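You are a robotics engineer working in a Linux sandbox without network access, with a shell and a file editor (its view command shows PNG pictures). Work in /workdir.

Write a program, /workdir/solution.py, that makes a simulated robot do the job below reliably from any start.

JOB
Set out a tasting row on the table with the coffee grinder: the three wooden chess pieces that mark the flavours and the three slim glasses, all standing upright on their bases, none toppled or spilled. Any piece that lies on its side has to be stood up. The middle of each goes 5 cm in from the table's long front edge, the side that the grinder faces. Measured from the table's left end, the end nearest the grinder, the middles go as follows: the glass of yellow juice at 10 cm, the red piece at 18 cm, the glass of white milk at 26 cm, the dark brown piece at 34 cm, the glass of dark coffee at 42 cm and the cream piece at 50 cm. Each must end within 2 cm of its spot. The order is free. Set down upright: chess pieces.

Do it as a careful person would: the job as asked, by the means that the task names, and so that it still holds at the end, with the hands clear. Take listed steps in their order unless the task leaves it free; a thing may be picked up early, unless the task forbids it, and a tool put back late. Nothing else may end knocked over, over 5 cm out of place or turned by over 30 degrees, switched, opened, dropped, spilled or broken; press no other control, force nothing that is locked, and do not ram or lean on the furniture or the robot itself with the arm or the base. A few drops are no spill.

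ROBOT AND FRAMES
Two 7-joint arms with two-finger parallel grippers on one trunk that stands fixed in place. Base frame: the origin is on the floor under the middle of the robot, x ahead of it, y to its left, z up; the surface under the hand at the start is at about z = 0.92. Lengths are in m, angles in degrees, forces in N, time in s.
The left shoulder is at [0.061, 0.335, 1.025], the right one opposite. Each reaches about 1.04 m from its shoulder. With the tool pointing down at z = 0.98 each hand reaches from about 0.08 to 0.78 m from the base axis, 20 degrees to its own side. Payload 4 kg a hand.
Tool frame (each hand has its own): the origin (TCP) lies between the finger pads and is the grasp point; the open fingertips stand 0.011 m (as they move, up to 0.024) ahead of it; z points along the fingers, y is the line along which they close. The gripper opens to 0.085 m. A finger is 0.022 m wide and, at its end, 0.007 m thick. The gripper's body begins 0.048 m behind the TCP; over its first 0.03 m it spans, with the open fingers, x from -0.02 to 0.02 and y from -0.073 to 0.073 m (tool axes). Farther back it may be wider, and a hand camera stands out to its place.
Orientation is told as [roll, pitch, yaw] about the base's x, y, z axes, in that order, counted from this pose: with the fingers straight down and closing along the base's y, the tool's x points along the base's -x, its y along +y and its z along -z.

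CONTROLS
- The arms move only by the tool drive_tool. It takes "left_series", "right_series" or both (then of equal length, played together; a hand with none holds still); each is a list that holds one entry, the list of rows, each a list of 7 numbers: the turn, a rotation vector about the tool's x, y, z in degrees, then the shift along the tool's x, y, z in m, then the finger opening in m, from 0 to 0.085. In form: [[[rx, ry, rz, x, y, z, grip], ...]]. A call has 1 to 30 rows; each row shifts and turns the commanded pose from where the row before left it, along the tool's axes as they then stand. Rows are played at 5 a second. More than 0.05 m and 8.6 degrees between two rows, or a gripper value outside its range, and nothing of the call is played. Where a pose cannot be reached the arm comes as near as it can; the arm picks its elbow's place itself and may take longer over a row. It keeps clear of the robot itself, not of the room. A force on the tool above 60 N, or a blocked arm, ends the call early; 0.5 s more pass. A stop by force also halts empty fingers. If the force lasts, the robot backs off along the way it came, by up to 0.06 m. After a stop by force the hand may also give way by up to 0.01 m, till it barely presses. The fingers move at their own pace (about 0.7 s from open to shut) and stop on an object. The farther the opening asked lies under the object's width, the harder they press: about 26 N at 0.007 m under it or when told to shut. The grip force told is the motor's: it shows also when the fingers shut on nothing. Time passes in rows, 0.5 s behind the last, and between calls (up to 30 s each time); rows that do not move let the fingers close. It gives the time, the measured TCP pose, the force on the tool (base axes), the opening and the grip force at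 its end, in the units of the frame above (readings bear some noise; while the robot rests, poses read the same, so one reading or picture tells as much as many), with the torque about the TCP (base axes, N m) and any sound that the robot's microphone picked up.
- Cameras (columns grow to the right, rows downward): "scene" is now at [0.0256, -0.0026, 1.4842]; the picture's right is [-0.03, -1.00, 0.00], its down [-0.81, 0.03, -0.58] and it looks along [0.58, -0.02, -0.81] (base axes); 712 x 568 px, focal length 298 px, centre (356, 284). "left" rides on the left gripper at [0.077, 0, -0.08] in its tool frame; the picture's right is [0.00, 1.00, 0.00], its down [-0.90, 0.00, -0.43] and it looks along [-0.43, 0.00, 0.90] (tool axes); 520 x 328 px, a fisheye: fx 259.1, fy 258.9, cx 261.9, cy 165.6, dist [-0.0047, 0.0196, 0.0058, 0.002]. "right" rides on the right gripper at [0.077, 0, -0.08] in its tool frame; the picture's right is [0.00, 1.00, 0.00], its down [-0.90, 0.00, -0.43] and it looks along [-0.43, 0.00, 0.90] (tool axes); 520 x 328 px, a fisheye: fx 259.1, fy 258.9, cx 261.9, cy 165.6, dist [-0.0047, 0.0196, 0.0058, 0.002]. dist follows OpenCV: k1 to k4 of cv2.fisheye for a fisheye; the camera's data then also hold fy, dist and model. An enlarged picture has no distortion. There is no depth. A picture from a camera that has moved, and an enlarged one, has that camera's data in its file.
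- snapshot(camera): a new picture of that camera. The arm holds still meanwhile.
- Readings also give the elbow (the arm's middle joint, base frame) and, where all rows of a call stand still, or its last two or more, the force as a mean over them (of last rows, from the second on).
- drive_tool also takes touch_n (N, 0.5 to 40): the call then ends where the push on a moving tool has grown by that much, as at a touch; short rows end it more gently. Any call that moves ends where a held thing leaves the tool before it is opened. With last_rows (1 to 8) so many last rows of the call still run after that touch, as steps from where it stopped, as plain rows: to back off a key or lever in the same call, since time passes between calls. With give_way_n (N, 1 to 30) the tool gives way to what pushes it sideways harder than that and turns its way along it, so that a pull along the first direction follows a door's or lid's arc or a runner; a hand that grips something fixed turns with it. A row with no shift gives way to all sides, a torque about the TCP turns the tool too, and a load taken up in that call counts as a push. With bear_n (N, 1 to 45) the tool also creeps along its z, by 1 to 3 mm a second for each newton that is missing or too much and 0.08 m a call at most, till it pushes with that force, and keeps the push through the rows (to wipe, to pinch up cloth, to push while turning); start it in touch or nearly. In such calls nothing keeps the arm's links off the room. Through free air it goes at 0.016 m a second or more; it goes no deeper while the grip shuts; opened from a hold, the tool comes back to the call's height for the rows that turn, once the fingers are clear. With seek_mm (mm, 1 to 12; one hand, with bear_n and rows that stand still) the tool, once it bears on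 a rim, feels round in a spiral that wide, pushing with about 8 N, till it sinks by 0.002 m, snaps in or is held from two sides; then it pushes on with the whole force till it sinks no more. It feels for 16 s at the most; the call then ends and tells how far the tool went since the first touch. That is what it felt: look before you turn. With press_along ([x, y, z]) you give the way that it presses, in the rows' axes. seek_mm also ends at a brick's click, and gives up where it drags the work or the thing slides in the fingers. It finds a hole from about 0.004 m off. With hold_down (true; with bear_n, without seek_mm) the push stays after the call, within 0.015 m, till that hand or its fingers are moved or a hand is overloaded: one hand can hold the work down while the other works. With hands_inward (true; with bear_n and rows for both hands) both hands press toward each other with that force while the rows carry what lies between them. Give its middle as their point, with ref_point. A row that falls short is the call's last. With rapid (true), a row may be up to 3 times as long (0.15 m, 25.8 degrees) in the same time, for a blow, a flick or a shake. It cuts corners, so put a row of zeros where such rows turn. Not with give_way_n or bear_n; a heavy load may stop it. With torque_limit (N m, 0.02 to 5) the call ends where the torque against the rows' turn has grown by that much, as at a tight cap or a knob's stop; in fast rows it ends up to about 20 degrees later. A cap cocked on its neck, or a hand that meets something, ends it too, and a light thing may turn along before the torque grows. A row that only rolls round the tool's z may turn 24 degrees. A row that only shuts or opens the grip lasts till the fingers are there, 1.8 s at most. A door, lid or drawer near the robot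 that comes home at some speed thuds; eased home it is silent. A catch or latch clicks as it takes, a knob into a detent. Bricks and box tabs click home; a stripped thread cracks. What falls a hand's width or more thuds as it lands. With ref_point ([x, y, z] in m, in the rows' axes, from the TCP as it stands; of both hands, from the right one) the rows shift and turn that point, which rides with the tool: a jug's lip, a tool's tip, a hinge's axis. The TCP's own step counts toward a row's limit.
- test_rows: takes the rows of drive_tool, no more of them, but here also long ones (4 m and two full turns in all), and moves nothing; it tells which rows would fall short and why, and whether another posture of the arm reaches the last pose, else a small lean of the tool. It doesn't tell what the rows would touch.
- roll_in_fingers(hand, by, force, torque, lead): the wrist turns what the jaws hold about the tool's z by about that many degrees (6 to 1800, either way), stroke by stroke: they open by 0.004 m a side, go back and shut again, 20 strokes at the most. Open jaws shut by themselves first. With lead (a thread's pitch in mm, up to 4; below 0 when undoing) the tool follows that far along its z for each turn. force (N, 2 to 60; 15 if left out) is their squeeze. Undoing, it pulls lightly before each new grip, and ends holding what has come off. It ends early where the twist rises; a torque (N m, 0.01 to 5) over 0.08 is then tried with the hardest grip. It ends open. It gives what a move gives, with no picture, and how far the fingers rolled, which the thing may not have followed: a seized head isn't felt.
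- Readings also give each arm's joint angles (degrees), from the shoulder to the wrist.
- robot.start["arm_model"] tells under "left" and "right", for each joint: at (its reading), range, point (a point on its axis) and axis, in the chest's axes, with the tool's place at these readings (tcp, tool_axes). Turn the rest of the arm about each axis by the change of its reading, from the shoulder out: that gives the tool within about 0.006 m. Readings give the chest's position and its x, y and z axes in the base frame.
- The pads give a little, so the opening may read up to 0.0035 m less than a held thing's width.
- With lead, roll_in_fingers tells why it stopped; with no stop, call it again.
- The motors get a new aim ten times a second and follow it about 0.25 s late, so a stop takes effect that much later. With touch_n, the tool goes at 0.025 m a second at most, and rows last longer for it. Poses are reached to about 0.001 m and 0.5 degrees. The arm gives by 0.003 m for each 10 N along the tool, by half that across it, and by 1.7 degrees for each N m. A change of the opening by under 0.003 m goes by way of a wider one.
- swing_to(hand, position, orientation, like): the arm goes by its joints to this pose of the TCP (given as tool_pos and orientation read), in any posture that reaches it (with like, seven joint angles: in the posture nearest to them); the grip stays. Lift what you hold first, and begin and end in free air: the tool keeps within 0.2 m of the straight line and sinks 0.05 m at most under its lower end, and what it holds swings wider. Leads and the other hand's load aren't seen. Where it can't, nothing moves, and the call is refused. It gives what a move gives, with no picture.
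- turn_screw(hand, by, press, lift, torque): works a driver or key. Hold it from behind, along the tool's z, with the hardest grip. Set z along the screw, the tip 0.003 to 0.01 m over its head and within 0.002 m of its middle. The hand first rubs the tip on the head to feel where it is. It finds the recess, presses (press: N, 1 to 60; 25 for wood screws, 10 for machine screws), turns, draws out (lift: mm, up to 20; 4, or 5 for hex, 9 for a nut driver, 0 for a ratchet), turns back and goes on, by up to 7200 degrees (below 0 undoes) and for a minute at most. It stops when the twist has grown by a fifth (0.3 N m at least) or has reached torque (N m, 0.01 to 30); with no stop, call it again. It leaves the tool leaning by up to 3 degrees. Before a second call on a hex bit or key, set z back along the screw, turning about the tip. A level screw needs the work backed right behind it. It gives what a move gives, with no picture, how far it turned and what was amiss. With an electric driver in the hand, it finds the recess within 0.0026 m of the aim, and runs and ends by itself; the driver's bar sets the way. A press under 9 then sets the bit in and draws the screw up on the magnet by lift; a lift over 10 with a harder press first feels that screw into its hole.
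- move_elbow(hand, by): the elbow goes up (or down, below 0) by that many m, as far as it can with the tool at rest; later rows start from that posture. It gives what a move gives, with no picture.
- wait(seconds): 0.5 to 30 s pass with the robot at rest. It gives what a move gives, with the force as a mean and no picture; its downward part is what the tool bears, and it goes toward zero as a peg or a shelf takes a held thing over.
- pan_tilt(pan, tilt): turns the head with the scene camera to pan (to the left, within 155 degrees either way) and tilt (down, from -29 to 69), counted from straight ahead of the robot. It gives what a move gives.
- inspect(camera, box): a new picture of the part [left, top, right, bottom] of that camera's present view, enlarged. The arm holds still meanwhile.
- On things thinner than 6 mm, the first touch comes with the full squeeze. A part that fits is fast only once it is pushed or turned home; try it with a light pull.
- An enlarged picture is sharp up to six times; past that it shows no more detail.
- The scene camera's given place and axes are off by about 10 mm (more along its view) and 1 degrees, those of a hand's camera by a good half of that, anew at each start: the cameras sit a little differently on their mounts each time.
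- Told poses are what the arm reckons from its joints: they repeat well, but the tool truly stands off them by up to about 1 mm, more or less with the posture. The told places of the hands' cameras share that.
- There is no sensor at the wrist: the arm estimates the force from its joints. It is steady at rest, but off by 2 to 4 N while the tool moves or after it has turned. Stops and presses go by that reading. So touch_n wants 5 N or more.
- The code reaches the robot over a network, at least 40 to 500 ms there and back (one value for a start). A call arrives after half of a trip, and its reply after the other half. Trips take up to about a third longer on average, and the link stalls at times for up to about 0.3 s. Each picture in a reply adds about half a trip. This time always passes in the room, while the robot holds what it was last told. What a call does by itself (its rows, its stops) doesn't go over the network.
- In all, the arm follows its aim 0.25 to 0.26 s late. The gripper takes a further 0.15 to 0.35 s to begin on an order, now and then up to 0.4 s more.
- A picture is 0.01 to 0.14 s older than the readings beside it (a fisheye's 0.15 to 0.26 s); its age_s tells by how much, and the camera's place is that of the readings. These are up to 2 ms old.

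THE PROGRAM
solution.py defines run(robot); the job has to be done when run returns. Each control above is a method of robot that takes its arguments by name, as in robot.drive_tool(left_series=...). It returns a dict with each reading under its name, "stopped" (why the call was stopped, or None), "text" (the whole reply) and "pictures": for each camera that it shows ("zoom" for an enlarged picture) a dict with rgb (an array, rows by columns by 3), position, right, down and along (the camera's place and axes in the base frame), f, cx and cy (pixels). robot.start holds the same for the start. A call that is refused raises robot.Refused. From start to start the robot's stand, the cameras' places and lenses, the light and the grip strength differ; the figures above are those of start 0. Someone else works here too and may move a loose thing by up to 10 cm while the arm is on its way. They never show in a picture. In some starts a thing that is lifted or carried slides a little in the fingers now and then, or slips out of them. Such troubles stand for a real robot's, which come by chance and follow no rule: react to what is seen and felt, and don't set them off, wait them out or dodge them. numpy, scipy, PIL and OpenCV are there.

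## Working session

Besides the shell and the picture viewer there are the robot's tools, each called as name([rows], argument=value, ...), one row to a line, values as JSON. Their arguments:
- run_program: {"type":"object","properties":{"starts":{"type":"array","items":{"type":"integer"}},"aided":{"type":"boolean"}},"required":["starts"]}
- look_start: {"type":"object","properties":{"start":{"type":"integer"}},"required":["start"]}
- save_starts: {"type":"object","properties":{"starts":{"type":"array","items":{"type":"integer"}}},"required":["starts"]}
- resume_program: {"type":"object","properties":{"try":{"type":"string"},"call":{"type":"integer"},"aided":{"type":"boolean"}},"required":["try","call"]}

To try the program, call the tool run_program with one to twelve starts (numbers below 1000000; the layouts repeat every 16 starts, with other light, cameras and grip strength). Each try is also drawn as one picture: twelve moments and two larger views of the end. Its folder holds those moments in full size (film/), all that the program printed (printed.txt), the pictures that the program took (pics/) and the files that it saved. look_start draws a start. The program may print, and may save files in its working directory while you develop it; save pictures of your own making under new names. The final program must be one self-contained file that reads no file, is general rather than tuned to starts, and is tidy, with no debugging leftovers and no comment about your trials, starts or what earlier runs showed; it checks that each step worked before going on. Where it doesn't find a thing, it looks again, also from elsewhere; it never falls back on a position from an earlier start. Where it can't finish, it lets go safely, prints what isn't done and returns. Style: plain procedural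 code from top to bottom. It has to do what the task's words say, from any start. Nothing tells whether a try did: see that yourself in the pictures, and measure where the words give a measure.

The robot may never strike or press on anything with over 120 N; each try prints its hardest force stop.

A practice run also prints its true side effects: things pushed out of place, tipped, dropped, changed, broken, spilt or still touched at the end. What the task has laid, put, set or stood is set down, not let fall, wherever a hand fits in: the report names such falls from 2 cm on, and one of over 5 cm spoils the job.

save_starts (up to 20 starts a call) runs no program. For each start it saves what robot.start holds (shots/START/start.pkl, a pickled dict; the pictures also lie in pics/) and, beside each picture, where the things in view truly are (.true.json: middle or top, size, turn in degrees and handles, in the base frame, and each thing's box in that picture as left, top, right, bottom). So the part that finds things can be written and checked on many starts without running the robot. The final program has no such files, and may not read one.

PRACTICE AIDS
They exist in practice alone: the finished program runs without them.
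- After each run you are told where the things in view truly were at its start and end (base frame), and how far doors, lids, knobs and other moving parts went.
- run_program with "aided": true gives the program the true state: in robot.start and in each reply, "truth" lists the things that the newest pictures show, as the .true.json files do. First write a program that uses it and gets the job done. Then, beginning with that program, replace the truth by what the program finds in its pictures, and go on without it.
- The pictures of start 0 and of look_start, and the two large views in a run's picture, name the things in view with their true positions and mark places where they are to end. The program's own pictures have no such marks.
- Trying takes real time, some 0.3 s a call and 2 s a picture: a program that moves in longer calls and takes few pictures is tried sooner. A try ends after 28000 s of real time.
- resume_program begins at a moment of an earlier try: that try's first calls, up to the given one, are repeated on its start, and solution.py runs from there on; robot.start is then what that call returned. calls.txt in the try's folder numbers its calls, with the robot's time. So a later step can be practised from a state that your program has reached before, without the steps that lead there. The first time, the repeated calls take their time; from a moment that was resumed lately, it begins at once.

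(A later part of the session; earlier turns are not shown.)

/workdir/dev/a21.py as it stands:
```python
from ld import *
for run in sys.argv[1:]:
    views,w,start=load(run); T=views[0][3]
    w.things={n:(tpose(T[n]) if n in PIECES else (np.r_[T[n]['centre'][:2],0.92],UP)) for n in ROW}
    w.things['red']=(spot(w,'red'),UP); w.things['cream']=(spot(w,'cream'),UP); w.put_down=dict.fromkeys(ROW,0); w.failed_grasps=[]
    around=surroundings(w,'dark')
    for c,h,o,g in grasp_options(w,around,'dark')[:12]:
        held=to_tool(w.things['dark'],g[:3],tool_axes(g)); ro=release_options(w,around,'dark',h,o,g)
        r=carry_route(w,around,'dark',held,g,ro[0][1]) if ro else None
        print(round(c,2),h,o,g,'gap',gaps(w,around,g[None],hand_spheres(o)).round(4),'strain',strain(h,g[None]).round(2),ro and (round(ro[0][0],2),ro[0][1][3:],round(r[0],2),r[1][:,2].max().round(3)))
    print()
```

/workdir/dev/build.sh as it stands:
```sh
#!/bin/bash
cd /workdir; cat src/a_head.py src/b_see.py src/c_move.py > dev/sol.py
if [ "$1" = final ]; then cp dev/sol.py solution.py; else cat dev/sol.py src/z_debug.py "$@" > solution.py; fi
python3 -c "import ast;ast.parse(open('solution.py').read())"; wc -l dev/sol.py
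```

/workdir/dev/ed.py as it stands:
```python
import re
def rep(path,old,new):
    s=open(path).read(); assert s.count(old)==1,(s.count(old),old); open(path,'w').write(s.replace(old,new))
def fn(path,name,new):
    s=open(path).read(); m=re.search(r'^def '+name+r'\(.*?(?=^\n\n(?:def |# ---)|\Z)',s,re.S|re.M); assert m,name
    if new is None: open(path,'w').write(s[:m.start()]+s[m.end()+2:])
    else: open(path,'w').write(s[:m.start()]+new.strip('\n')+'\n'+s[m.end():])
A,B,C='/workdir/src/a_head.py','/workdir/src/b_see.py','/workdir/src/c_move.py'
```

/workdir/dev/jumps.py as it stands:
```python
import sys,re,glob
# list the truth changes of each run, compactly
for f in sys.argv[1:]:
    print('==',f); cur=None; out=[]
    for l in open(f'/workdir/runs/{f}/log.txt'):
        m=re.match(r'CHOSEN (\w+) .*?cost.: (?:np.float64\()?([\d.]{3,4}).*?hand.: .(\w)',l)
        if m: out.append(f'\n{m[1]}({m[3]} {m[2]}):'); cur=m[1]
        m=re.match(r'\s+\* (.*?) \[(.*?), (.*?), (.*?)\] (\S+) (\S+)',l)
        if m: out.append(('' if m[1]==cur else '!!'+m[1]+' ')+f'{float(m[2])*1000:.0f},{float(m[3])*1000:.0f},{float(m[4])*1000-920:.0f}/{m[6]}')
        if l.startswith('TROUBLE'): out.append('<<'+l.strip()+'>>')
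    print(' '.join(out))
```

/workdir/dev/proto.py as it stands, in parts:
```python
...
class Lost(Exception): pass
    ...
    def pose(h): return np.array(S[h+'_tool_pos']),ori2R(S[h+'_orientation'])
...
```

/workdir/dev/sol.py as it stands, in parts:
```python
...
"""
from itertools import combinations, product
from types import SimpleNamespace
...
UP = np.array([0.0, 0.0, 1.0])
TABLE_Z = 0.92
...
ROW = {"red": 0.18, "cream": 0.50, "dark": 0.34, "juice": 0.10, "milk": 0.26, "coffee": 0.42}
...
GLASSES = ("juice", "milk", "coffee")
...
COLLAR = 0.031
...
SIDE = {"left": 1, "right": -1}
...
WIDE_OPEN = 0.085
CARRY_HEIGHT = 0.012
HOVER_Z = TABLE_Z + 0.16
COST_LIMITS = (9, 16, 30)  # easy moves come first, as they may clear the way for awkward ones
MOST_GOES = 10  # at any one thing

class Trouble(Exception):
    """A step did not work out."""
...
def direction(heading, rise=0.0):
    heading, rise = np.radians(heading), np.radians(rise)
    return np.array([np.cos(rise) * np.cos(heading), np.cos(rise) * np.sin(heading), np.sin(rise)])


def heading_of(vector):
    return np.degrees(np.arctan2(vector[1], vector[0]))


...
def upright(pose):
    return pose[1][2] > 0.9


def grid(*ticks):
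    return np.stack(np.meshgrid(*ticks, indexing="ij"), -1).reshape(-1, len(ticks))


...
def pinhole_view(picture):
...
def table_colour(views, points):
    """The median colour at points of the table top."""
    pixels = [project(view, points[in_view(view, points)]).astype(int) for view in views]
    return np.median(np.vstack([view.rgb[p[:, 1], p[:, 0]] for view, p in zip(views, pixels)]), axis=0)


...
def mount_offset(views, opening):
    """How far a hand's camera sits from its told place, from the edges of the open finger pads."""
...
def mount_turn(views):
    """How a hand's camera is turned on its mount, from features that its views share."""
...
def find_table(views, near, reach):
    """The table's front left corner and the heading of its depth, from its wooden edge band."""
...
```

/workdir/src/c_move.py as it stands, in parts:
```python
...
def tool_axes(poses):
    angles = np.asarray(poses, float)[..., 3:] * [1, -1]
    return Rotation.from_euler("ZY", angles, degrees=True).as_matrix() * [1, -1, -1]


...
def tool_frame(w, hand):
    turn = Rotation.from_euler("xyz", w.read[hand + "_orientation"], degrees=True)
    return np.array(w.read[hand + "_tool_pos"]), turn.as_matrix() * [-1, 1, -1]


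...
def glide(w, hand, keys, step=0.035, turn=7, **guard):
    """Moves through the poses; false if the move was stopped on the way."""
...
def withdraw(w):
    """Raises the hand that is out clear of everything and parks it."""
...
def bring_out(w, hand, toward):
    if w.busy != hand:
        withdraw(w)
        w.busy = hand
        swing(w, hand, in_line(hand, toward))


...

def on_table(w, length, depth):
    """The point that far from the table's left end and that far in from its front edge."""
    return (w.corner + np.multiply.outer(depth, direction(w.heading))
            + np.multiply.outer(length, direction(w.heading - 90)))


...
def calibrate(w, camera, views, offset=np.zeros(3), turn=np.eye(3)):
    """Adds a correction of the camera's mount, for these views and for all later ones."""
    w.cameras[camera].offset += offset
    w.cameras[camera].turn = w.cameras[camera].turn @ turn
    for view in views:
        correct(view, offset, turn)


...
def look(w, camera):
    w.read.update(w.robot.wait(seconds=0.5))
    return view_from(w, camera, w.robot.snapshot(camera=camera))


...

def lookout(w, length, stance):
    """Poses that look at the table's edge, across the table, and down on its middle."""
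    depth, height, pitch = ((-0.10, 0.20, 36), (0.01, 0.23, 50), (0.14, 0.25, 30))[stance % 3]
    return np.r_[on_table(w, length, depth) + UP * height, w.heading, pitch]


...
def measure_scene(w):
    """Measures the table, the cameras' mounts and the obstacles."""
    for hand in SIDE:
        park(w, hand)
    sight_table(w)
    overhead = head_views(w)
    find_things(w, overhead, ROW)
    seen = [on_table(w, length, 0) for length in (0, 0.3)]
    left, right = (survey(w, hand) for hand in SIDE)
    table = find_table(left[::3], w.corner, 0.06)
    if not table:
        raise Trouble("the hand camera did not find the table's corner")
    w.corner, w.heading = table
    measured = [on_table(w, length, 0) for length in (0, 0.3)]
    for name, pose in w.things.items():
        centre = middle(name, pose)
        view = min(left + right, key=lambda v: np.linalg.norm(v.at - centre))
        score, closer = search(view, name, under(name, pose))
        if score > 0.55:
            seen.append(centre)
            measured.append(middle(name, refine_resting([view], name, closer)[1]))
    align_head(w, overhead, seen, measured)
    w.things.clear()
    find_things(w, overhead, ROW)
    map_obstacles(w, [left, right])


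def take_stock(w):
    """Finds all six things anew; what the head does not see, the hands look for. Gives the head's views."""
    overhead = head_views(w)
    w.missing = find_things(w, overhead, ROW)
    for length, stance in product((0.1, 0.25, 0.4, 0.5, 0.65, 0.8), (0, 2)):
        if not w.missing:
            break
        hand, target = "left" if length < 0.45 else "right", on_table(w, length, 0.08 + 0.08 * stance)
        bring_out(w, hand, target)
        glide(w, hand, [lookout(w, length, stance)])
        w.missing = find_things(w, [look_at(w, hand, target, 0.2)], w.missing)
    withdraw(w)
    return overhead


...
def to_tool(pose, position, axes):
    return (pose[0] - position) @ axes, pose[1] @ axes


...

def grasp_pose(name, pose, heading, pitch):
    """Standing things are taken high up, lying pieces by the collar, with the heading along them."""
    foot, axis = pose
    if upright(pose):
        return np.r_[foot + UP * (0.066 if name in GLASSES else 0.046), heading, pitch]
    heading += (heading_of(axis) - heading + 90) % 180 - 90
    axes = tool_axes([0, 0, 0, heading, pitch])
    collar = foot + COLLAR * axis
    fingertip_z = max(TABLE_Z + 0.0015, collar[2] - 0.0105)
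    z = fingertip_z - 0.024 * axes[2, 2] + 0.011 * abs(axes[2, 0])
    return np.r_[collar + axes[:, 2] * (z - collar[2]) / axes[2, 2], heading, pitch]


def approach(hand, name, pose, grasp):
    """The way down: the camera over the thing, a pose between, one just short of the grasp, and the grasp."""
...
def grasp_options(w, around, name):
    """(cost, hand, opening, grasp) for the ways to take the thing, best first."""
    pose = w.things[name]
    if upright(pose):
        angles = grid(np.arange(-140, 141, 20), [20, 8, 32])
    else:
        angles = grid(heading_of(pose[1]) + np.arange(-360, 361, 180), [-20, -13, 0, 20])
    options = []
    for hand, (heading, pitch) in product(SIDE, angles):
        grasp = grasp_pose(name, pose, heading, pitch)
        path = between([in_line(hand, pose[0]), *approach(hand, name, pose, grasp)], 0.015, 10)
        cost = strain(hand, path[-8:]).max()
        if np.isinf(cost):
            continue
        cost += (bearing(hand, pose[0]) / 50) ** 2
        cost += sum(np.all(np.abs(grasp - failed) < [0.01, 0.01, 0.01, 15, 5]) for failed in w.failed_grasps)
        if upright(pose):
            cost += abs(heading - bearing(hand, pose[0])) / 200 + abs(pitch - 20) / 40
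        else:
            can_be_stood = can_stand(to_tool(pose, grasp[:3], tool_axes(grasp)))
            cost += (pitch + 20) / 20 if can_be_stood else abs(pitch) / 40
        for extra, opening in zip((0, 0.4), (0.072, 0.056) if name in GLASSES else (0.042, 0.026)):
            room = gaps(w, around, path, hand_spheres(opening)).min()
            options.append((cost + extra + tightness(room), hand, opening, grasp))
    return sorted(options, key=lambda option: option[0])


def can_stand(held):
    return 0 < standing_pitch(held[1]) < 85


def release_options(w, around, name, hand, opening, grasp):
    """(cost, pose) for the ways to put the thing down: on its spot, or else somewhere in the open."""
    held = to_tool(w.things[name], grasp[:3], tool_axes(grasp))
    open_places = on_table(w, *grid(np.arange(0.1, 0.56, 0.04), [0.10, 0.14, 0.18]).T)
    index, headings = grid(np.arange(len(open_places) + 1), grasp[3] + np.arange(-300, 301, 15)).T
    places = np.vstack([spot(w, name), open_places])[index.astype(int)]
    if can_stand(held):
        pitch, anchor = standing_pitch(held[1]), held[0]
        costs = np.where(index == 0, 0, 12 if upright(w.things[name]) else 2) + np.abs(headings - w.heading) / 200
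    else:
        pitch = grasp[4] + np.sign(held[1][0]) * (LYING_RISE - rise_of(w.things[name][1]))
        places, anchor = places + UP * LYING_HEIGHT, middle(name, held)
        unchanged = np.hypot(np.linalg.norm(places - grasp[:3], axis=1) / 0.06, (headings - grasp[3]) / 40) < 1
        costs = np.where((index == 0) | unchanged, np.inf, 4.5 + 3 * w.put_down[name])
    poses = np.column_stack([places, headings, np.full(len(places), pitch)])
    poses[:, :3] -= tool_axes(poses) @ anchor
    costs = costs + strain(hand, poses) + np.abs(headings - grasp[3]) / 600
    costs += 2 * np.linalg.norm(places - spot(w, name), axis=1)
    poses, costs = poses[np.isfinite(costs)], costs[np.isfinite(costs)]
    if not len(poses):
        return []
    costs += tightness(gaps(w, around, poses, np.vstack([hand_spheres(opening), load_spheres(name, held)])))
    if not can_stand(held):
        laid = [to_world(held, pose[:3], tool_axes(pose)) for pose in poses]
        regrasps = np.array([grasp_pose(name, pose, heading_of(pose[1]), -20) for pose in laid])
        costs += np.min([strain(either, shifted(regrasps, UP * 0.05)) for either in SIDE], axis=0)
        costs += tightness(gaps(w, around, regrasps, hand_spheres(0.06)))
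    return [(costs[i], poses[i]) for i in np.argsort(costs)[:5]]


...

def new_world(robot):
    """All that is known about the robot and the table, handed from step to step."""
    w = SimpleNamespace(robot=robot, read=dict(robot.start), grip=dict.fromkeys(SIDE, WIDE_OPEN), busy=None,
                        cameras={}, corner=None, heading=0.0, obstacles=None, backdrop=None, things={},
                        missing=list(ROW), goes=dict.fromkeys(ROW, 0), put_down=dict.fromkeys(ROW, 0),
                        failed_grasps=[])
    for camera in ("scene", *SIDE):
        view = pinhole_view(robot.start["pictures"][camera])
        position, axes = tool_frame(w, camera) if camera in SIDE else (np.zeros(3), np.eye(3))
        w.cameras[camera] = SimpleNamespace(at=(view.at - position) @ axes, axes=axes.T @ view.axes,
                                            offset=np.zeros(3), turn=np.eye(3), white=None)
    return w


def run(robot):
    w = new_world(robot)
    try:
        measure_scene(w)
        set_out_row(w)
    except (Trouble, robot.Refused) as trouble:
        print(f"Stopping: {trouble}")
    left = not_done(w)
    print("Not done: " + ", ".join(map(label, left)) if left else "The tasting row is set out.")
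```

```bash
cd /workdir/dev && cat > e25.py <<'E'
from ed import *
fn(C,'grasp_pose','''
def grasp_pose(name, pose, heading, pitch):
    """Standing things are taken high up, lying pieces with the pads across their collar and head."""
    foot, axis = pose
    if upright(pose):
        return np.r_[foot + UP * (0.066 if name in GLASSES else 0.046), heading, pitch]
    heading += (heading_of(axis) - heading + 90) % 180 - 90
    axes = tool_axes([0, 0, 0, heading, pitch])
    lean = axes[:, 2] @ direction(heading_of(axis))
    point = foot + (COLLAR + 0.004 + 0.012 * lean) * axis
    fingertip_z = max(TABLE_Z + 0.0015, point[2] - 0.0105)
    z = fingertip_z - 0.024 * axes[2, 2] + 0.011 * abs(axes[2, 0])
    return np.r_[point + axes[:, 2] * (z - point[2]) / axes[2, 2], heading, pitch]
''')
rep(C,"[-20, -13, 0, 20])","[-20, -13, 0, 9, 20])")
rep(C,'''            can_be_stood = can_stand(to_tool(pose, grasp[:3], tool_axes(grasp)))
            cost += (pitch + 20) / 20 if can_be_stood else abs(pitch) / 40
''','''            cost += 3 * (tool_axes(grasp)[:, 2] @ pose[1] + 0.26)  # fingers that point to its top hold it less well
''')
E
python3 e25.py; ./build.sh; python3 a21.py 015_start49 015_start44 | awk 'NR<5 || (NR>13 && NR<18)'; awk '/CHOSEN dark/{c++} c==5' ../runs/016_start67/log.txt | grep -v " rim" | tr -s ' ' | cut -c1-160 | sed -n 8,36p
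```

```text
1264 dev/sol.py
2.25 right 0.042 [  0.5583  -0.4247   0.9469 -88.       9.    ] gap [0.0109] strain [0.] (np.float64(4.64), array([-88.,  16.]), np.float64(1.14), np.float64(0.989))
2.39 right 0.042 [  0.5582  -0.4226   0.9478 -88.      20.    ] gap [0.0336] strain [0.] (np.float64(4.69), array([-58.,  27.]), np.float64(1.14), np.float64(0.99))
2.65 right 0.026 [  0.5583  -0.4247   0.9469 -88.       9.    ] gap [0.0109] strain [0.] (np.float64(4.64), array([-88.,  16.]), np.float64(1.14), np.float64(0.989))
2.79 right 0.026 [  0.5582  -0.4226   0.9478 -88.      20.    ] gap [0.0336] strain [0.] (np.float64(4.69), array([-58.,  27.]), np.float64(1.14), np.float64(0.99))
2.28 right 0.042 [  0.6083  -0.4247   0.9469 -88.       9.    ] gap [0.0106] strain [0.] (np.float64(4.7), array([-58.,  16.]), np.float64(1.44), np.float64(0.993))
2.38 right 0.042 [  0.6082  -0.4226   0.9478 -88.      20.    ] gap [0.0333] strain [0.] (np.float64(4.74), array([-58.,  27.]), np.float64(1.44), np.float64(0.994))
2.68 right 0.026 [  0.6083  -0.4247   0.9469 -88.       9.    ] gap [0.0106] strain [0.] (np.float64(4.7), array([-58.,  16.]), np.float64(1.44), np.float64(0.993))
2.78 right 0.026 [  0.6082  -0.4226   0.9478 -88.      20.    ] gap [0.0333] strain [0.] (np.float64(4.74), array([-58.,  27.]), np.float64(1.44), np.float64(0.994))
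 # 322 inspect {'camera': 'right', 'box': [192, 56, 333, 196]}
 fit dark 1 0.86 [ 0.5082 -0.3996 0.9285] hd -118 rise -5 err [-0.8 -0.6 0.5] tilt 0
 # 323 671s drive r [0.5084, -0.3983, 0.9821] [0.2, 20.1, 62.1] g 0.0424 q [ 15 30 20 83 8 77 -118] 
 # 325 inspect {'camera': 'right', 'box': [178, 122, 346, 289]}
 fit dark 2 0.82 [ 0.5083 -0.3997 0.9291] hd -118 rise -4 err [-0.7 -0.7 1.1] tilt -1
 fit dark 1 0.78 [ 0.5084 -0.3998 0.9291] hd -118 rise -4 err [-0.6 -0.8 1.1] tilt -1
 # 326 676s drive r [0.5086, -0.3986, 0.9477] [0.1, 20.1, 62.6] g 0.0424 q [ 15 32 20 86 8 72 -118] 
 # 327 677s drive r [0.5085, -0.3986, 0.9481] [0.1, 20.0, 62.6] g 0.012 q [ 15 32 20 86 8 72 -118] 
 * dark [0.508, -0.399, 0.929] -29.0 95
 route 1.14 35 top 0.993 mid [ 0.4987 -0.1292 0.9886 -72.6405 20. ]
 # 328 679s drive r [0.508, -0.3986, 0.9606] [0.1, 20.0, 62.6] g 0.012 q [ 15 31 20 86 8 74 -118] 
 * dark [0.508, -0.399, 0.941] -29.0 95
 # 329 684s drive r [0.4992, -0.1288, 0.988] [0.1, 20.2, 107.2] g 0.012 q [ 40 30 5 80 17 77 -113] 
 * dark [0.5, -0.129, 0.968] 16.0 95
 # 330 688s drive r [0.4881, 0.1396, 0.9614] [-0.4, 19.9, 152.2] g 0.012 q [ 54 47 -6 54 25 78 -91] 
 * dark [0.489, 0.139, 0.942] 61.0 95
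 # 332 692s drive r [0.4883, 0.1398, 0.9477] [0.0, 20.1, 152.3] g 0.012 q [ 55 48 -6 55 25 77 -92] STOP stopped in row 10 (right hand): the force on the tool ch
 * dark [0.489, 0.139, 0.928] 61.0 95
 # 333 694s drive r [0.4883, 0.1398, 0.9477] [0.0, 20.1, 152.3] g 0.0416 q [ 55 48 -6 55 25 77 -92] 
 * dark [0.489, 0.14, 0.928] 61.0 95
 # 334 696s drive r [0.4691, 0.1507, 1.0263] [0.0, 20.1, 152.4] g 0.0416 q [ 57 46 -6 44 24 90 -89] 
MOVED dark
 # 335 697s drive r [0.4685, 0.1506, 1.0802] [0.0, 20.0, 152.4] g 0.0416 q [ 58 47 -5 32 24 100 -84] 
 # 336 701s drive r [0.3064, -0.0446, 1.1311] [-0.2, -0.1, -130.1] g 0.0851 q [ 28 10 -26 81 4 90 -4] 
 # 337 705s swing r [0.2371, -0.4833, 1.1596] [0.0, 0.0, 140.1] g 0.0851 q [-45 -11 -3 95 0 96 2] 
 # 338 inspect {'camera': 'scene', 'box': [115, 179, 364, 428]}
 # 339 inspect {'camera': 'scene', 'box': [332, 179, 581, 428]}
 fit red 1 0.92 [0.4383 0.3001 0.947 ] hd 0 rise 90 err [-1.7 -3.9 0. ] tilt 0
 fit cream 1 0.90 [ 0.4381 -0.0188 0.945 ] hd 0 rise 90 err [-0.9 -3.8 0. ] tilt 0
```

```bash
cd /workdir/dev && cat > e26.py <<'E'
from ed import *
rep(C,"[-20, -13, 0, 9, 20]","[-20, -13, 0, 11, 20]")
rep(C,"cost += 3 * (tool_axes(grasp)[:, 2] @ pose[1] + 0.26)  # fingers that point to its top hold it less well","cost += 2.5 * (tool_axes(grasp)[:, 2] @ pose[1] + 0.26)  # fingers pointing to its top hold less well")
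rep(C,"np.inf, 4.5 + 3 * w.put_down[name])","np.inf, 3.5 + 3 * w.put_down[name])")
fn(C,'survey','''
def tour(w, hand, stops):
    """The hand camera's views from each (length, stance)."""
    views = []
    bring_out(w, hand, on_table(w, stops[0][0], 0))
    for length, stance in stops:
        if not glide(w, hand, [lookout(w, length, stance)]):
            raise Trouble("the hand was stopped while looking round")
        views.append(look(w, hand))
    withdraw(w)
    return views


def survey(w, hand):
    """Views from along the hand's half of the table; they also calibrate its camera."""
    lengths = np.linspace(0.04, 0.46, 9) if hand == "left" else np.linspace(0.82, 0.48, 9)
    views = tour(w, hand, list(zip(lengths, cycle(STANCES))))
    for _ in range(2):
        calibrate(w, hand, views, offset=mount_offset(views, w.read[hand + "_grip_width"]))
        calibrate(w, hand, views, turn=mount_turn(views))
    top = on_table(w, *grid(np.arange(0.03, 0.6, 0.01), np.arange(0.03, 0.25, 0.01)).T)
    w.cameras[hand].white = table_colour(views, top)
    for view in views:
        view.white = w.cameras[hand].white
    return views


def measure_table(w, edge_views):
    """A closer measure of the table, with the left hand's camera."""
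    table = find_table(edge_views, w.corner, 0.06)
    if not table:
        table = find_table(tour(w, "left", [(length, "edge") for length in (0.0, 0.12, 0.3)]), w.corner, 0.12)
    if not table:
        raise Trouble("the hand camera did not find the table's corner")
    w.corner, w.heading = table
''')
fn(C,'lookout','''
def lookout(w, length, stance):
    depth, height, pitch = STANCES[stance]
    return np.r_[on_table(w, length, depth) + UP * height, w.heading, pitch]
''')
rep(A,"COST_LIMITS =",'''# From where a hand looks at the table: (distance in from the front edge, height, pitch).
STANCES = {"edge": (-0.10, 0.20, 36), "across": (0.01, 0.23, 50), "down": (0.14, 0.25, 30)}

COST_LIMITS =''')
rep(A,"HOVER_Z = TABLE_Z + 0.16\n","HOVER_Z = TABLE_Z + 0.16\n\n")
rep(A,"from itertools import combinations, product","from contextlib import suppress\nfrom itertools import combinations, cycle, product")
rep(C,'''    table = find_table(left[::3], w.corner, 0.06)
    if not table:
        raise Trouble("the hand camera did not find the table's corner")
    w.corner, w.heading = table
    measured''','''    measure_table(w, left[::len(STANCES)])
    measured''')
rep(C,'''    for length, stance in product((0.1, 0.25, 0.4, 0.5, 0.65, 0.8), (0, 2)):''','''    for length, (stance, depth) in product((0.1, 0.25, 0.4, 0.5, 0.65, 0.8), (("edge", 0.08), ("down", 0.24))):''')
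rep(C,"on_table(w, length, 0.08 + 0.08 * stance)","on_table(w, length, depth)")
rep(C,'''        print(f"Stopping: {trouble}")
''','''        print(f"Stopping: {trouble}")
        with suppress(robot.Refused):
            withdraw(w)
''')
fn(C,'new_world','''
def new_world(robot):
    """All that is known about the robot and the table, handed from step to step."""
    w = SimpleNamespace(
        robot=robot, read=dict(robot.start), grip=dict.fromkeys(SIDE, WIDE_OPEN), busy=None, cameras={},
        corner=None, heading=0.0, obstacles=None, backdrop=None, things={}, missing=list(ROW),
        goes=dict.fromkeys(ROW, 0), put_down=dict.fromkeys(ROW, 0), failed_grasps=[])
    for camera in ("scene", *SIDE):
        view = pinhole_view(robot.start["pictures"][camera])
        position, axes = tool_frame(w, camera) if camera in SIDE else (np.zeros(3), np.eye(3))
        w.cameras[camera] = SimpleNamespace(at=(view.at - position) @ axes, axes=axes.T @ view.axes,
                                            offset=np.zeros(3), turn=np.eye(3), white=None)
    return w
''')
E
python3 e26.py; ./build.sh; rm -f ../runs/01[1-6]_*/pics/* ; du -sh ../runs
```

```text
1284 dev/sol.py
4.3G	../runs
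```

run_program(starts=[5,7,40,61,64,67], aided=true)

```text
start 5: the program ran to its end; ended at 586 s after 331 calls; force stops 0; side effects: none; picture: runs/017_start5/film.png
truly, at the start (base frame, m): chess queen middle [0.677, 0.242, 0.928], turned -110.0 degrees; machine table top [0.58, 0.0, 0.92], turned -90.0 degrees; chess bishop middle [0.608, -0.416, 0.931], turned 2.0 degrees; chess bishop middle [0.606, -0.116, 0.928], turned -180.0 degrees; aroma glass middle [0.63, 0.35, 0.969], turned -90.0 degrees; aroma glass middle [0.69, 0.09, 0.969], turned -90.0 degrees; aroma glass middle [0.7, 0.0, 0.969], turned -90.0 degrees; black-handled portafilter middle [0.55, -0.21, 0.941], turned -90.0 degrees; tamping mat middle [0.56, -0.27, 0.923], turned -90.0 degrees; wood-handled portafilter middle [0.55, -0.325, 0.941], turned -90.0 degrees; knock box middle [0.8, 0.23, 0.967], turned -90.0 degrees
truly, at the end (base frame, m): chess queen middle [0.489, 0.254, 0.947], turned 155.0 degrees; machine table top [0.58, 0.0, 0.92], turned -90.0 degrees; chess bishop middle [0.49, 0.095, 0.945], turned 61.0 degrees; chess bishop middle [0.489, -0.065, 0.945], turned 104.0 degrees; aroma glass middle [0.49, 0.334, 0.969], turned -90.0 degrees; aroma glass middle [0.489, 0.173, 0.969], turned -75.0 degrees; aroma glass middle [0.495, 0.014, 0.969], turned -47.0 degrees; wood-handled portafilter middle [0.55, -0.325, 0.941], turned -90.0 degrees
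truly, parts that move: espresso machine power switch turns from 0 (shut) to 50 (open) degrees: 50 at the start, 50 to 50 on the way, 50 at the end; grinder power switch turns from 0 (shut) to 50 (open) degrees: 50 at the start, 50 to 50 on the way, 50 at the end; grind key slides from 0 (shut) to 2 (open) mm: -0 at the start, -0 to -0 on the way, -0 at the end
The tasting row is set out.

start 7: the program ran to its end; ended at 492 s after 259 calls; force stops 0; side effects: none; picture: runs/017_start7/film.png
truly, at the start (base frame, m): chess queen middle [0.627, 0.242, 0.928], turned -110.0 degrees; machine table top [0.53, 0.0, 0.92], turned -90.0 degrees; chess bishop middle [0.558, -0.416, 0.931], turned 2.0 degrees; chess bishop middle [0.556, -0.116, 0.928], turned -180.0 degrees; aroma glass middle [0.58, 0.35, 0.969], turned -90.0 degrees; aroma glass middle [0.64, 0.09, 0.969], turned -90.0 degrees; aroma glass middle [0.65, 0.0, 0.969], turned -90.0 degrees; black-handled portafilter middle [0.5, -0.21, 0.941], turned -90.0 degrees; tamping mat middle [0.51, -0.27, 0.923], turned -90.0 degrees; wood-handled portafilter middle [0.5, -0.325, 0.941], turned -90.0 degrees; grinder power switch middle [0.775, 0.03, 1.208], turned to 50.0 degrees (shut 0.0, open 50.0); grind key middle [0.797, 0.03, 1.155], slid to -0.0 (shut 0.0, open 0.002)
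truly, at the end (base frame, m): chess queen middle [0.437, 0.253, 0.947], turned 155.0 degrees; machine table top [0.53, 0.0, 0.92], turned -90.0 degrees; chess bishop middle [0.44, 0.095, 0.945], turned 91.0 degrees; chess bishop middle [0.44, -0.063, 0.945], turned 98.0 degrees; aroma glass middle [0.442, 0.336, 0.969], turned -90.0 degrees; aroma glass middle [0.442, 0.175, 0.969], turned -14.0 degrees; aroma glass middle [0.441, 0.014, 0.969], turned -55.0 degrees; wood-handled portafilter middle [0.5, -0.325, 0.941], turned -90.0 degrees; tamping mat middle [0.51, -0.27, 0.923], turned -90.0 degrees; black-handled portafilter middle [0.5, -0.21, 0.941], turned -90.0 degrees
truly, parts that move: grinder power switch turns from 0 (shut) to 50 (open) degrees: 50 at the start, 50 to 50 on the way, 50 at the end; grind key slides from 0 (shut) to 2 (open) mm: -0 at the start, -0 to -0 on the way, -0 at the end; espresso machine power switch turns from 0 (shut) to 50 (open) degrees: 50 at the start, 50 to 50 on the way, 50 at the end
The tasting row is set out.

start 40: the program ran to its end; ended at 545 s after 328 calls; force stops 0; side effects: none; picture: runs/017_start40/film.png
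truly, at the start (base frame, m): chess queen middle [0.677, 0.242, 0.928], turned -110.0 degrees; machine table top [0.58, 0.0, 0.92], turned -90.0 degrees; chess bishop middle [0.608, -0.416, 0.931], turned 2.0 degrees; chess bishop middle [0.606, -0.116, 0.928], turned -180.0 degrees; aroma glass middle [0.63, 0.35, 0.969], turned -90.0 degrees; aroma glass middle [0.69, 0.09, 0.969], turned -90.0 degrees; aroma glass middle [0.7, 0.0, 0.969], turned -90.0 degrees; black-handled portafilter middle [0.55, -0.21, 0.941], turned -90.0 degrees; tamping mat middle [0.56, -0.27, 0.923], turned -90.0 degrees; wood-handled portafilter middle [0.55, -0.325, 0.941], turned -90.0 degrees
truly, at the end (base frame, m): chess queen middle [0.489, 0.254, 0.947], turned 147.0 degrees; machine table top [0.58, 0.0, 0.92], turned -90.0 degrees; chess bishop middle [0.49, 0.097, 0.945], turned 64.0 degrees; chess bishop middle [0.49, -0.064, 0.945], turned 100.0 degrees; aroma glass middle [0.49, 0.336, 0.969], turned -90.0 degrees; aroma glass middle [0.492, 0.176, 0.969], turned -76.0 degrees; aroma glass middle [0.49, 0.018, 0.969], turned -104.0 degrees; espresso machine power switch middle [0.547, -0.56, 1.281], turned to 50.0 degrees (shut 0.0, open 50.0); wood-handled portafilter middle [0.55, -0.325, 0.941], turned -90.0 degrees
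truly, parts that move: espresso machine power switch turns from 0 (shut) to 50 (open) degrees: 50 at the start, 50 to 50 on the way, 50 at the end; grinder power switch turns from 0 (shut) to 50 (open) degrees: 50 at the start, 50 to 50 on the way, 50 at the end; grind key slides from 0 (shut) to 2 (open) mm: -0 at the start, -0 to -0 on the way, -0 at the end
Trouble with the red piece: it slipped out of the fingers
The tasting row is set out.

start 61: the program ran to its end; ended at 545 s after 306 calls; force stops 0; side effects: none; picture: runs/017_start61/film.png
truly, at the start (base frame, m): chess queen middle [0.677, 0.242, 0.928], turned -110.0 degrees; machine table top [0.58, 0.0, 0.92], turned -90.0 degrees; chess bishop middle [0.608, -0.416, 0.931], turned 2.0 degrees; chess bishop middle [0.606, -0.116, 0.928], turned -180.0 degrees; aroma glass middle [0.63, 0.35, 0.969], turned -90.0 degrees; aroma glass middle [0.69, 0.09, 0.969], turned -90.0 degrees; aroma glass middle [0.7, 0.0, 0.969], turned -90.0 degrees; black-handled portafilter middle [0.55, -0.21, 0.941], turned -90.0 degrees; tamping mat middle [0.56, -0.27, 0.923], turned -90.0 degrees; wood-handled portafilter middle [0.55, -0.325, 0.941], turned -90.0 degrees
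truly, at the end (base frame, m): chess queen middle [0.491, 0.255, 0.947], turned 154.0 degrees; machine table top [0.58, 0.0, 0.92], turned -90.0 degrees; chess bishop middle [0.487, 0.094, 0.945], turned 58.0 degrees; chess bishop middle [0.493, -0.065, 0.945], turned 99.0 degrees; aroma glass middle [0.493, 0.335, 0.969], turned -90.0 degrees; aroma glass middle [0.491, 0.175, 0.969], turned -75.0 degrees; aroma glass middle [0.492, 0.013, 0.969], turned -60.0 degrees; espresso machine power switch middle [0.547, -0.56, 1.281], turned to 50.0 degrees (shut 0.0, open 50.0); wood-handled portafilter middle [0.55, -0.325, 0.941], turned -90.0 degrees
truly, parts that move: espresso machine power switch turns from 0 (shut) to 50 (open) degrees: 50 at the start, 50 to 50 on the way, 50 at the end; grinder power switch turns from 0 (shut) to 50 (open) degrees: 50 at the start, 50 to 50 on the way, 50 at the end; grind key slides from 0 (shut) to 2 (open) mm: -0 at the start, -0 to -0 on the way, -0 at the end
The tasting row is set out.

start 64: the program ran to its end; ended at 579 s after 259 calls; force stops 0; side effects: none; picture: runs/017_start64/film.png
truly, at the start (base frame, m): chess queen middle [0.627, 0.292, 0.928], turned -110.0 degrees; machine table top [0.53, 0.05, 0.92], turned -90.0 degrees; chess bishop middle [0.558, -0.366, 0.931], turned 2.0 degrees; chess bishop middle [0.556, -0.066, 0.928], turned -180.0 degrees; aroma glass middle [0.58, 0.4, 0.969], turned -90.0 degrees; aroma glass middle [0.64, 0.14, 0.969], turned -90.0 degrees; aroma glass middle [0.65, 0.05, 0.969], turned -90.0 degrees; black-handled portafilter middle [0.5, -0.16, 0.941], turned -90.0 degrees; tamping mat middle [0.51, -0.22, 0.923], turned -90.0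 degrees; wood-handled portafilter middle [0.5, -0.275, 0.941], turned -90.0 degrees; grind key middle [0.797, 0.08, 1.155], slid to -0.0 (shut 0.0, open 0.002); grinder catch tray middle [0.792, 0.08, 0.927], turned -90.0 degrees
truly, at the end (base frame, m): chess queen middle [0.44, 0.305, 0.947], turned 164.0 degrees; machine table top [0.53, 0.05, 0.92], turned -90.0 degrees; chess bishop middle [0.441, 0.145, 0.945], turned 92.0 degrees; chess bishop middle [0.442, -0.014, 0.945], turned 112.0 degrees; aroma glass middle [0.44, 0.385, 0.969], turned -90.0 degrees; aroma glass middle [0.441, 0.225, 0.969], turned -15.0 degrees; aroma glass middle [0.44, 0.065, 0.969], turned -76.0 degrees; espresso machine power switch middle [0.497, -0.51, 1.281], turned to 50.0 degrees (shut 0.0, open 50.0); wood-handled portafilter middle [0.5, -0.275, 0.941], turned -90.0 degrees; tamping mat middle [0.51, -0.22, 0.923], turned -90.0 degrees
truly, parts that move: grind key slides from 0 (shut) to 2 (open) mm: -0 at the start, -0 to -0 on the way, -0 at the end; espresso machine power switch turns from 0 (shut) to 50 (open) degrees: 50 at the start, 50 to 50 on the way, 50 at the end; grinder power switch turns from 0 (shut) to 50 (open) degrees: 50 at the start, 50 to 50 on the way, 50 at the end
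The tasting row is set out.

start 67: the program ran to its end; ended at 561 s after 280 calls; force stops 0; side effects: none; picture: runs/017_start67/film.png
truly, at the start (base frame, m): chess queen middle [0.627, 0.292, 0.928], turned -110.0 degrees; machine table top [0.53, 0.05, 0.92], turned -90.0 degrees; chess bishop middle [0.558, -0.366, 0.931], turned 2.0 degrees; chess bishop middle [0.556, -0.066, 0.928], turned -180.0 degrees; aroma glass middle [0.58, 0.4, 0.969], turned -90.0 degrees; aroma glass middle [0.64, 0.14, 0.969], turned -90.0 degrees; aroma glass middle [0.65, 0.05, 0.969], turned -90.0 degrees; black-handled portafilter middle [0.5, -0.16, 0.941], turned -90.0 degrees; tamping mat middle [0.51, -0.22, 0.923], turned -90.0 degrees; wood-handled portafilter middle [0.5, -0.275, 0.941], turned -90.0 degrees; grinder power switch middle [0.776, 0.08, 1.208], turned to 50.0 degrees (shut 0.0, open 50.0); grind key middle [0.797, 0.08, 1.155], slid to -0.0 (shut 0.0, open 0.002); knock box middle [0.75, 0.28, 0.967], turned -90.0 degrees; grinder catch tray middle [0.792, 0.08, 0.927], turned -90.0 degrees
truly, at the end (base frame, m): chess queen middle [0.439, 0.304, 0.947], turned 171.0 degrees; machine table top [0.53, 0.05, 0.92], turned -90.0 degrees; chess bishop middle [0.439, 0.145, 0.945], turned 66.0 degrees; chess bishop middle [0.439, -0.014, 0.945], turned 115.0 degrees; aroma glass middle [0.441, 0.385, 0.969], turned -90.0 degrees; aroma glass middle [0.438, 0.226, 0.969], turned -5.0 degrees; aroma glass middle [0.44, 0.066, 0.969], turned -60.0 degrees; wood-handled portafilter middle [0.5, -0.275, 0.941], turned -90.0 degrees; tamping mat middle [0.51, -0.22, 0.923], turned -90.0 degrees
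truly, parts that move: grinder power switch turns from 0 (shut) to 50 (open) degrees: 50 at the start, 50 to 50 on the way, 50 at the end; grind key slides from 0 (shut) to 2 (open) mm: -0 at the start, -0 to -0 on the way, -0 at the end
Trouble with the dark piece: it slipped out of the fingers
The tasting row is set out.
```

```bash
cd /workdir && python3 dev/jumps.py 017_start40 017_start67 2>&1 | tail -40; cat dev/build.sh; dev/build.sh final; wc solution.py
```

```text
== 017_start40

red(l 3.66): 678,243,9/95 678,242,22/81 542,250,17/79 541,251,8/95 
red(l 0.44): 542,252,10/95 542,251,23/95 509,258,8/95 <<TROUBLE move_thing it slipped out of the fingers>> 
red(l 0.36): 509,258,9/94 510,258,23/94 491,263,30/27 497,259,34/20 497,260,34/20 489,254,32/2 490,254,27/2 489,255,27/2 489,254,27/0 
cream(r 0.51): 606,-116,9/94 606,-116,22/94 542,-78,37/46 490,-64,35/1 490,-64,36/0 490,-64,25/0 
dark(r 6.32): 607,-416,13/106 608,-415,43/106 530,-217,49/105 541,13,22/106 542,13,22/106 542,13,13/106 539,12,8/95 
dark(r 0.74): 539,12,9/94 539,12,24/94 507,44,37/47 490,97,36/1 490,97,25/0 
juice(l 0.00): 630,351,61/0 490,336,61/0 491,336,60/0 490,336,49/0 
milk(l 0.43): 690,91,61/1 492,177,62/1 492,176,49/1 492,176,49/0 
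coffee(r 0.42): 700,0,62/0 491,17,53/0 491,17,49/0 490,17,49/0 490,18,49/0
== 017_start67

red(l 0.67): 627,291,9/96 627,292,23/96 521,296,38/48 439,304,38/1 439,305,38/1 439,304,27/1 439,304,27/0 
cream(r 0.45): 557,-66,9/94 557,-66,22/94 492,-30,37/47 440,-15,36/1 440,-14,36/1 439,-14,25/0 
dark(r 6.57): 557,-366,12/102 557,-366,50/102 525,-152,57/102 490,60,21/102 490,59,21/102 490,60,11/102 488,59,8/95 
dark(l 0.71): 488,59,9/95 488,59,24/95 470,85,9/93 470,85,9/95 <<TROUBLE move_thing it slipped out of the fingers>> 
dark(l 0.60): 469,85,9/95 470,85,24/95 439,145,36/1 439,145,25/1 439,145,25/0 
juice(l 0.05): 580,401,49/1 579,402,60/0 440,385,61/1 441,385,61/1 441,385,49/1 441,385,49/0 
milk(l 0.59): 639,140,49/0 639,141,49/1 438,225,49/0 438,225,49/1 438,226,49/0 
coffee(l 0.44): 650,49,49/0 650,49,60/0 439,67,61/0 440,66,61/0 440,66,49/0
#!/bin/bash
cd /workdir; cat src/a_head.py src/b_see.py src/c_move.py > dev/sol.py
if [ "$1" = final ]; then cp dev/sol.py solution.py; else cat dev/sol.py src/z_debug.py "$@" > solution.py; fi
python3 -c "import ast;ast.parse(open('solution.py').read())"; wc -l dev/sol.py
1284 dev/sol.py
 1284  7103 57980 solution.py
```

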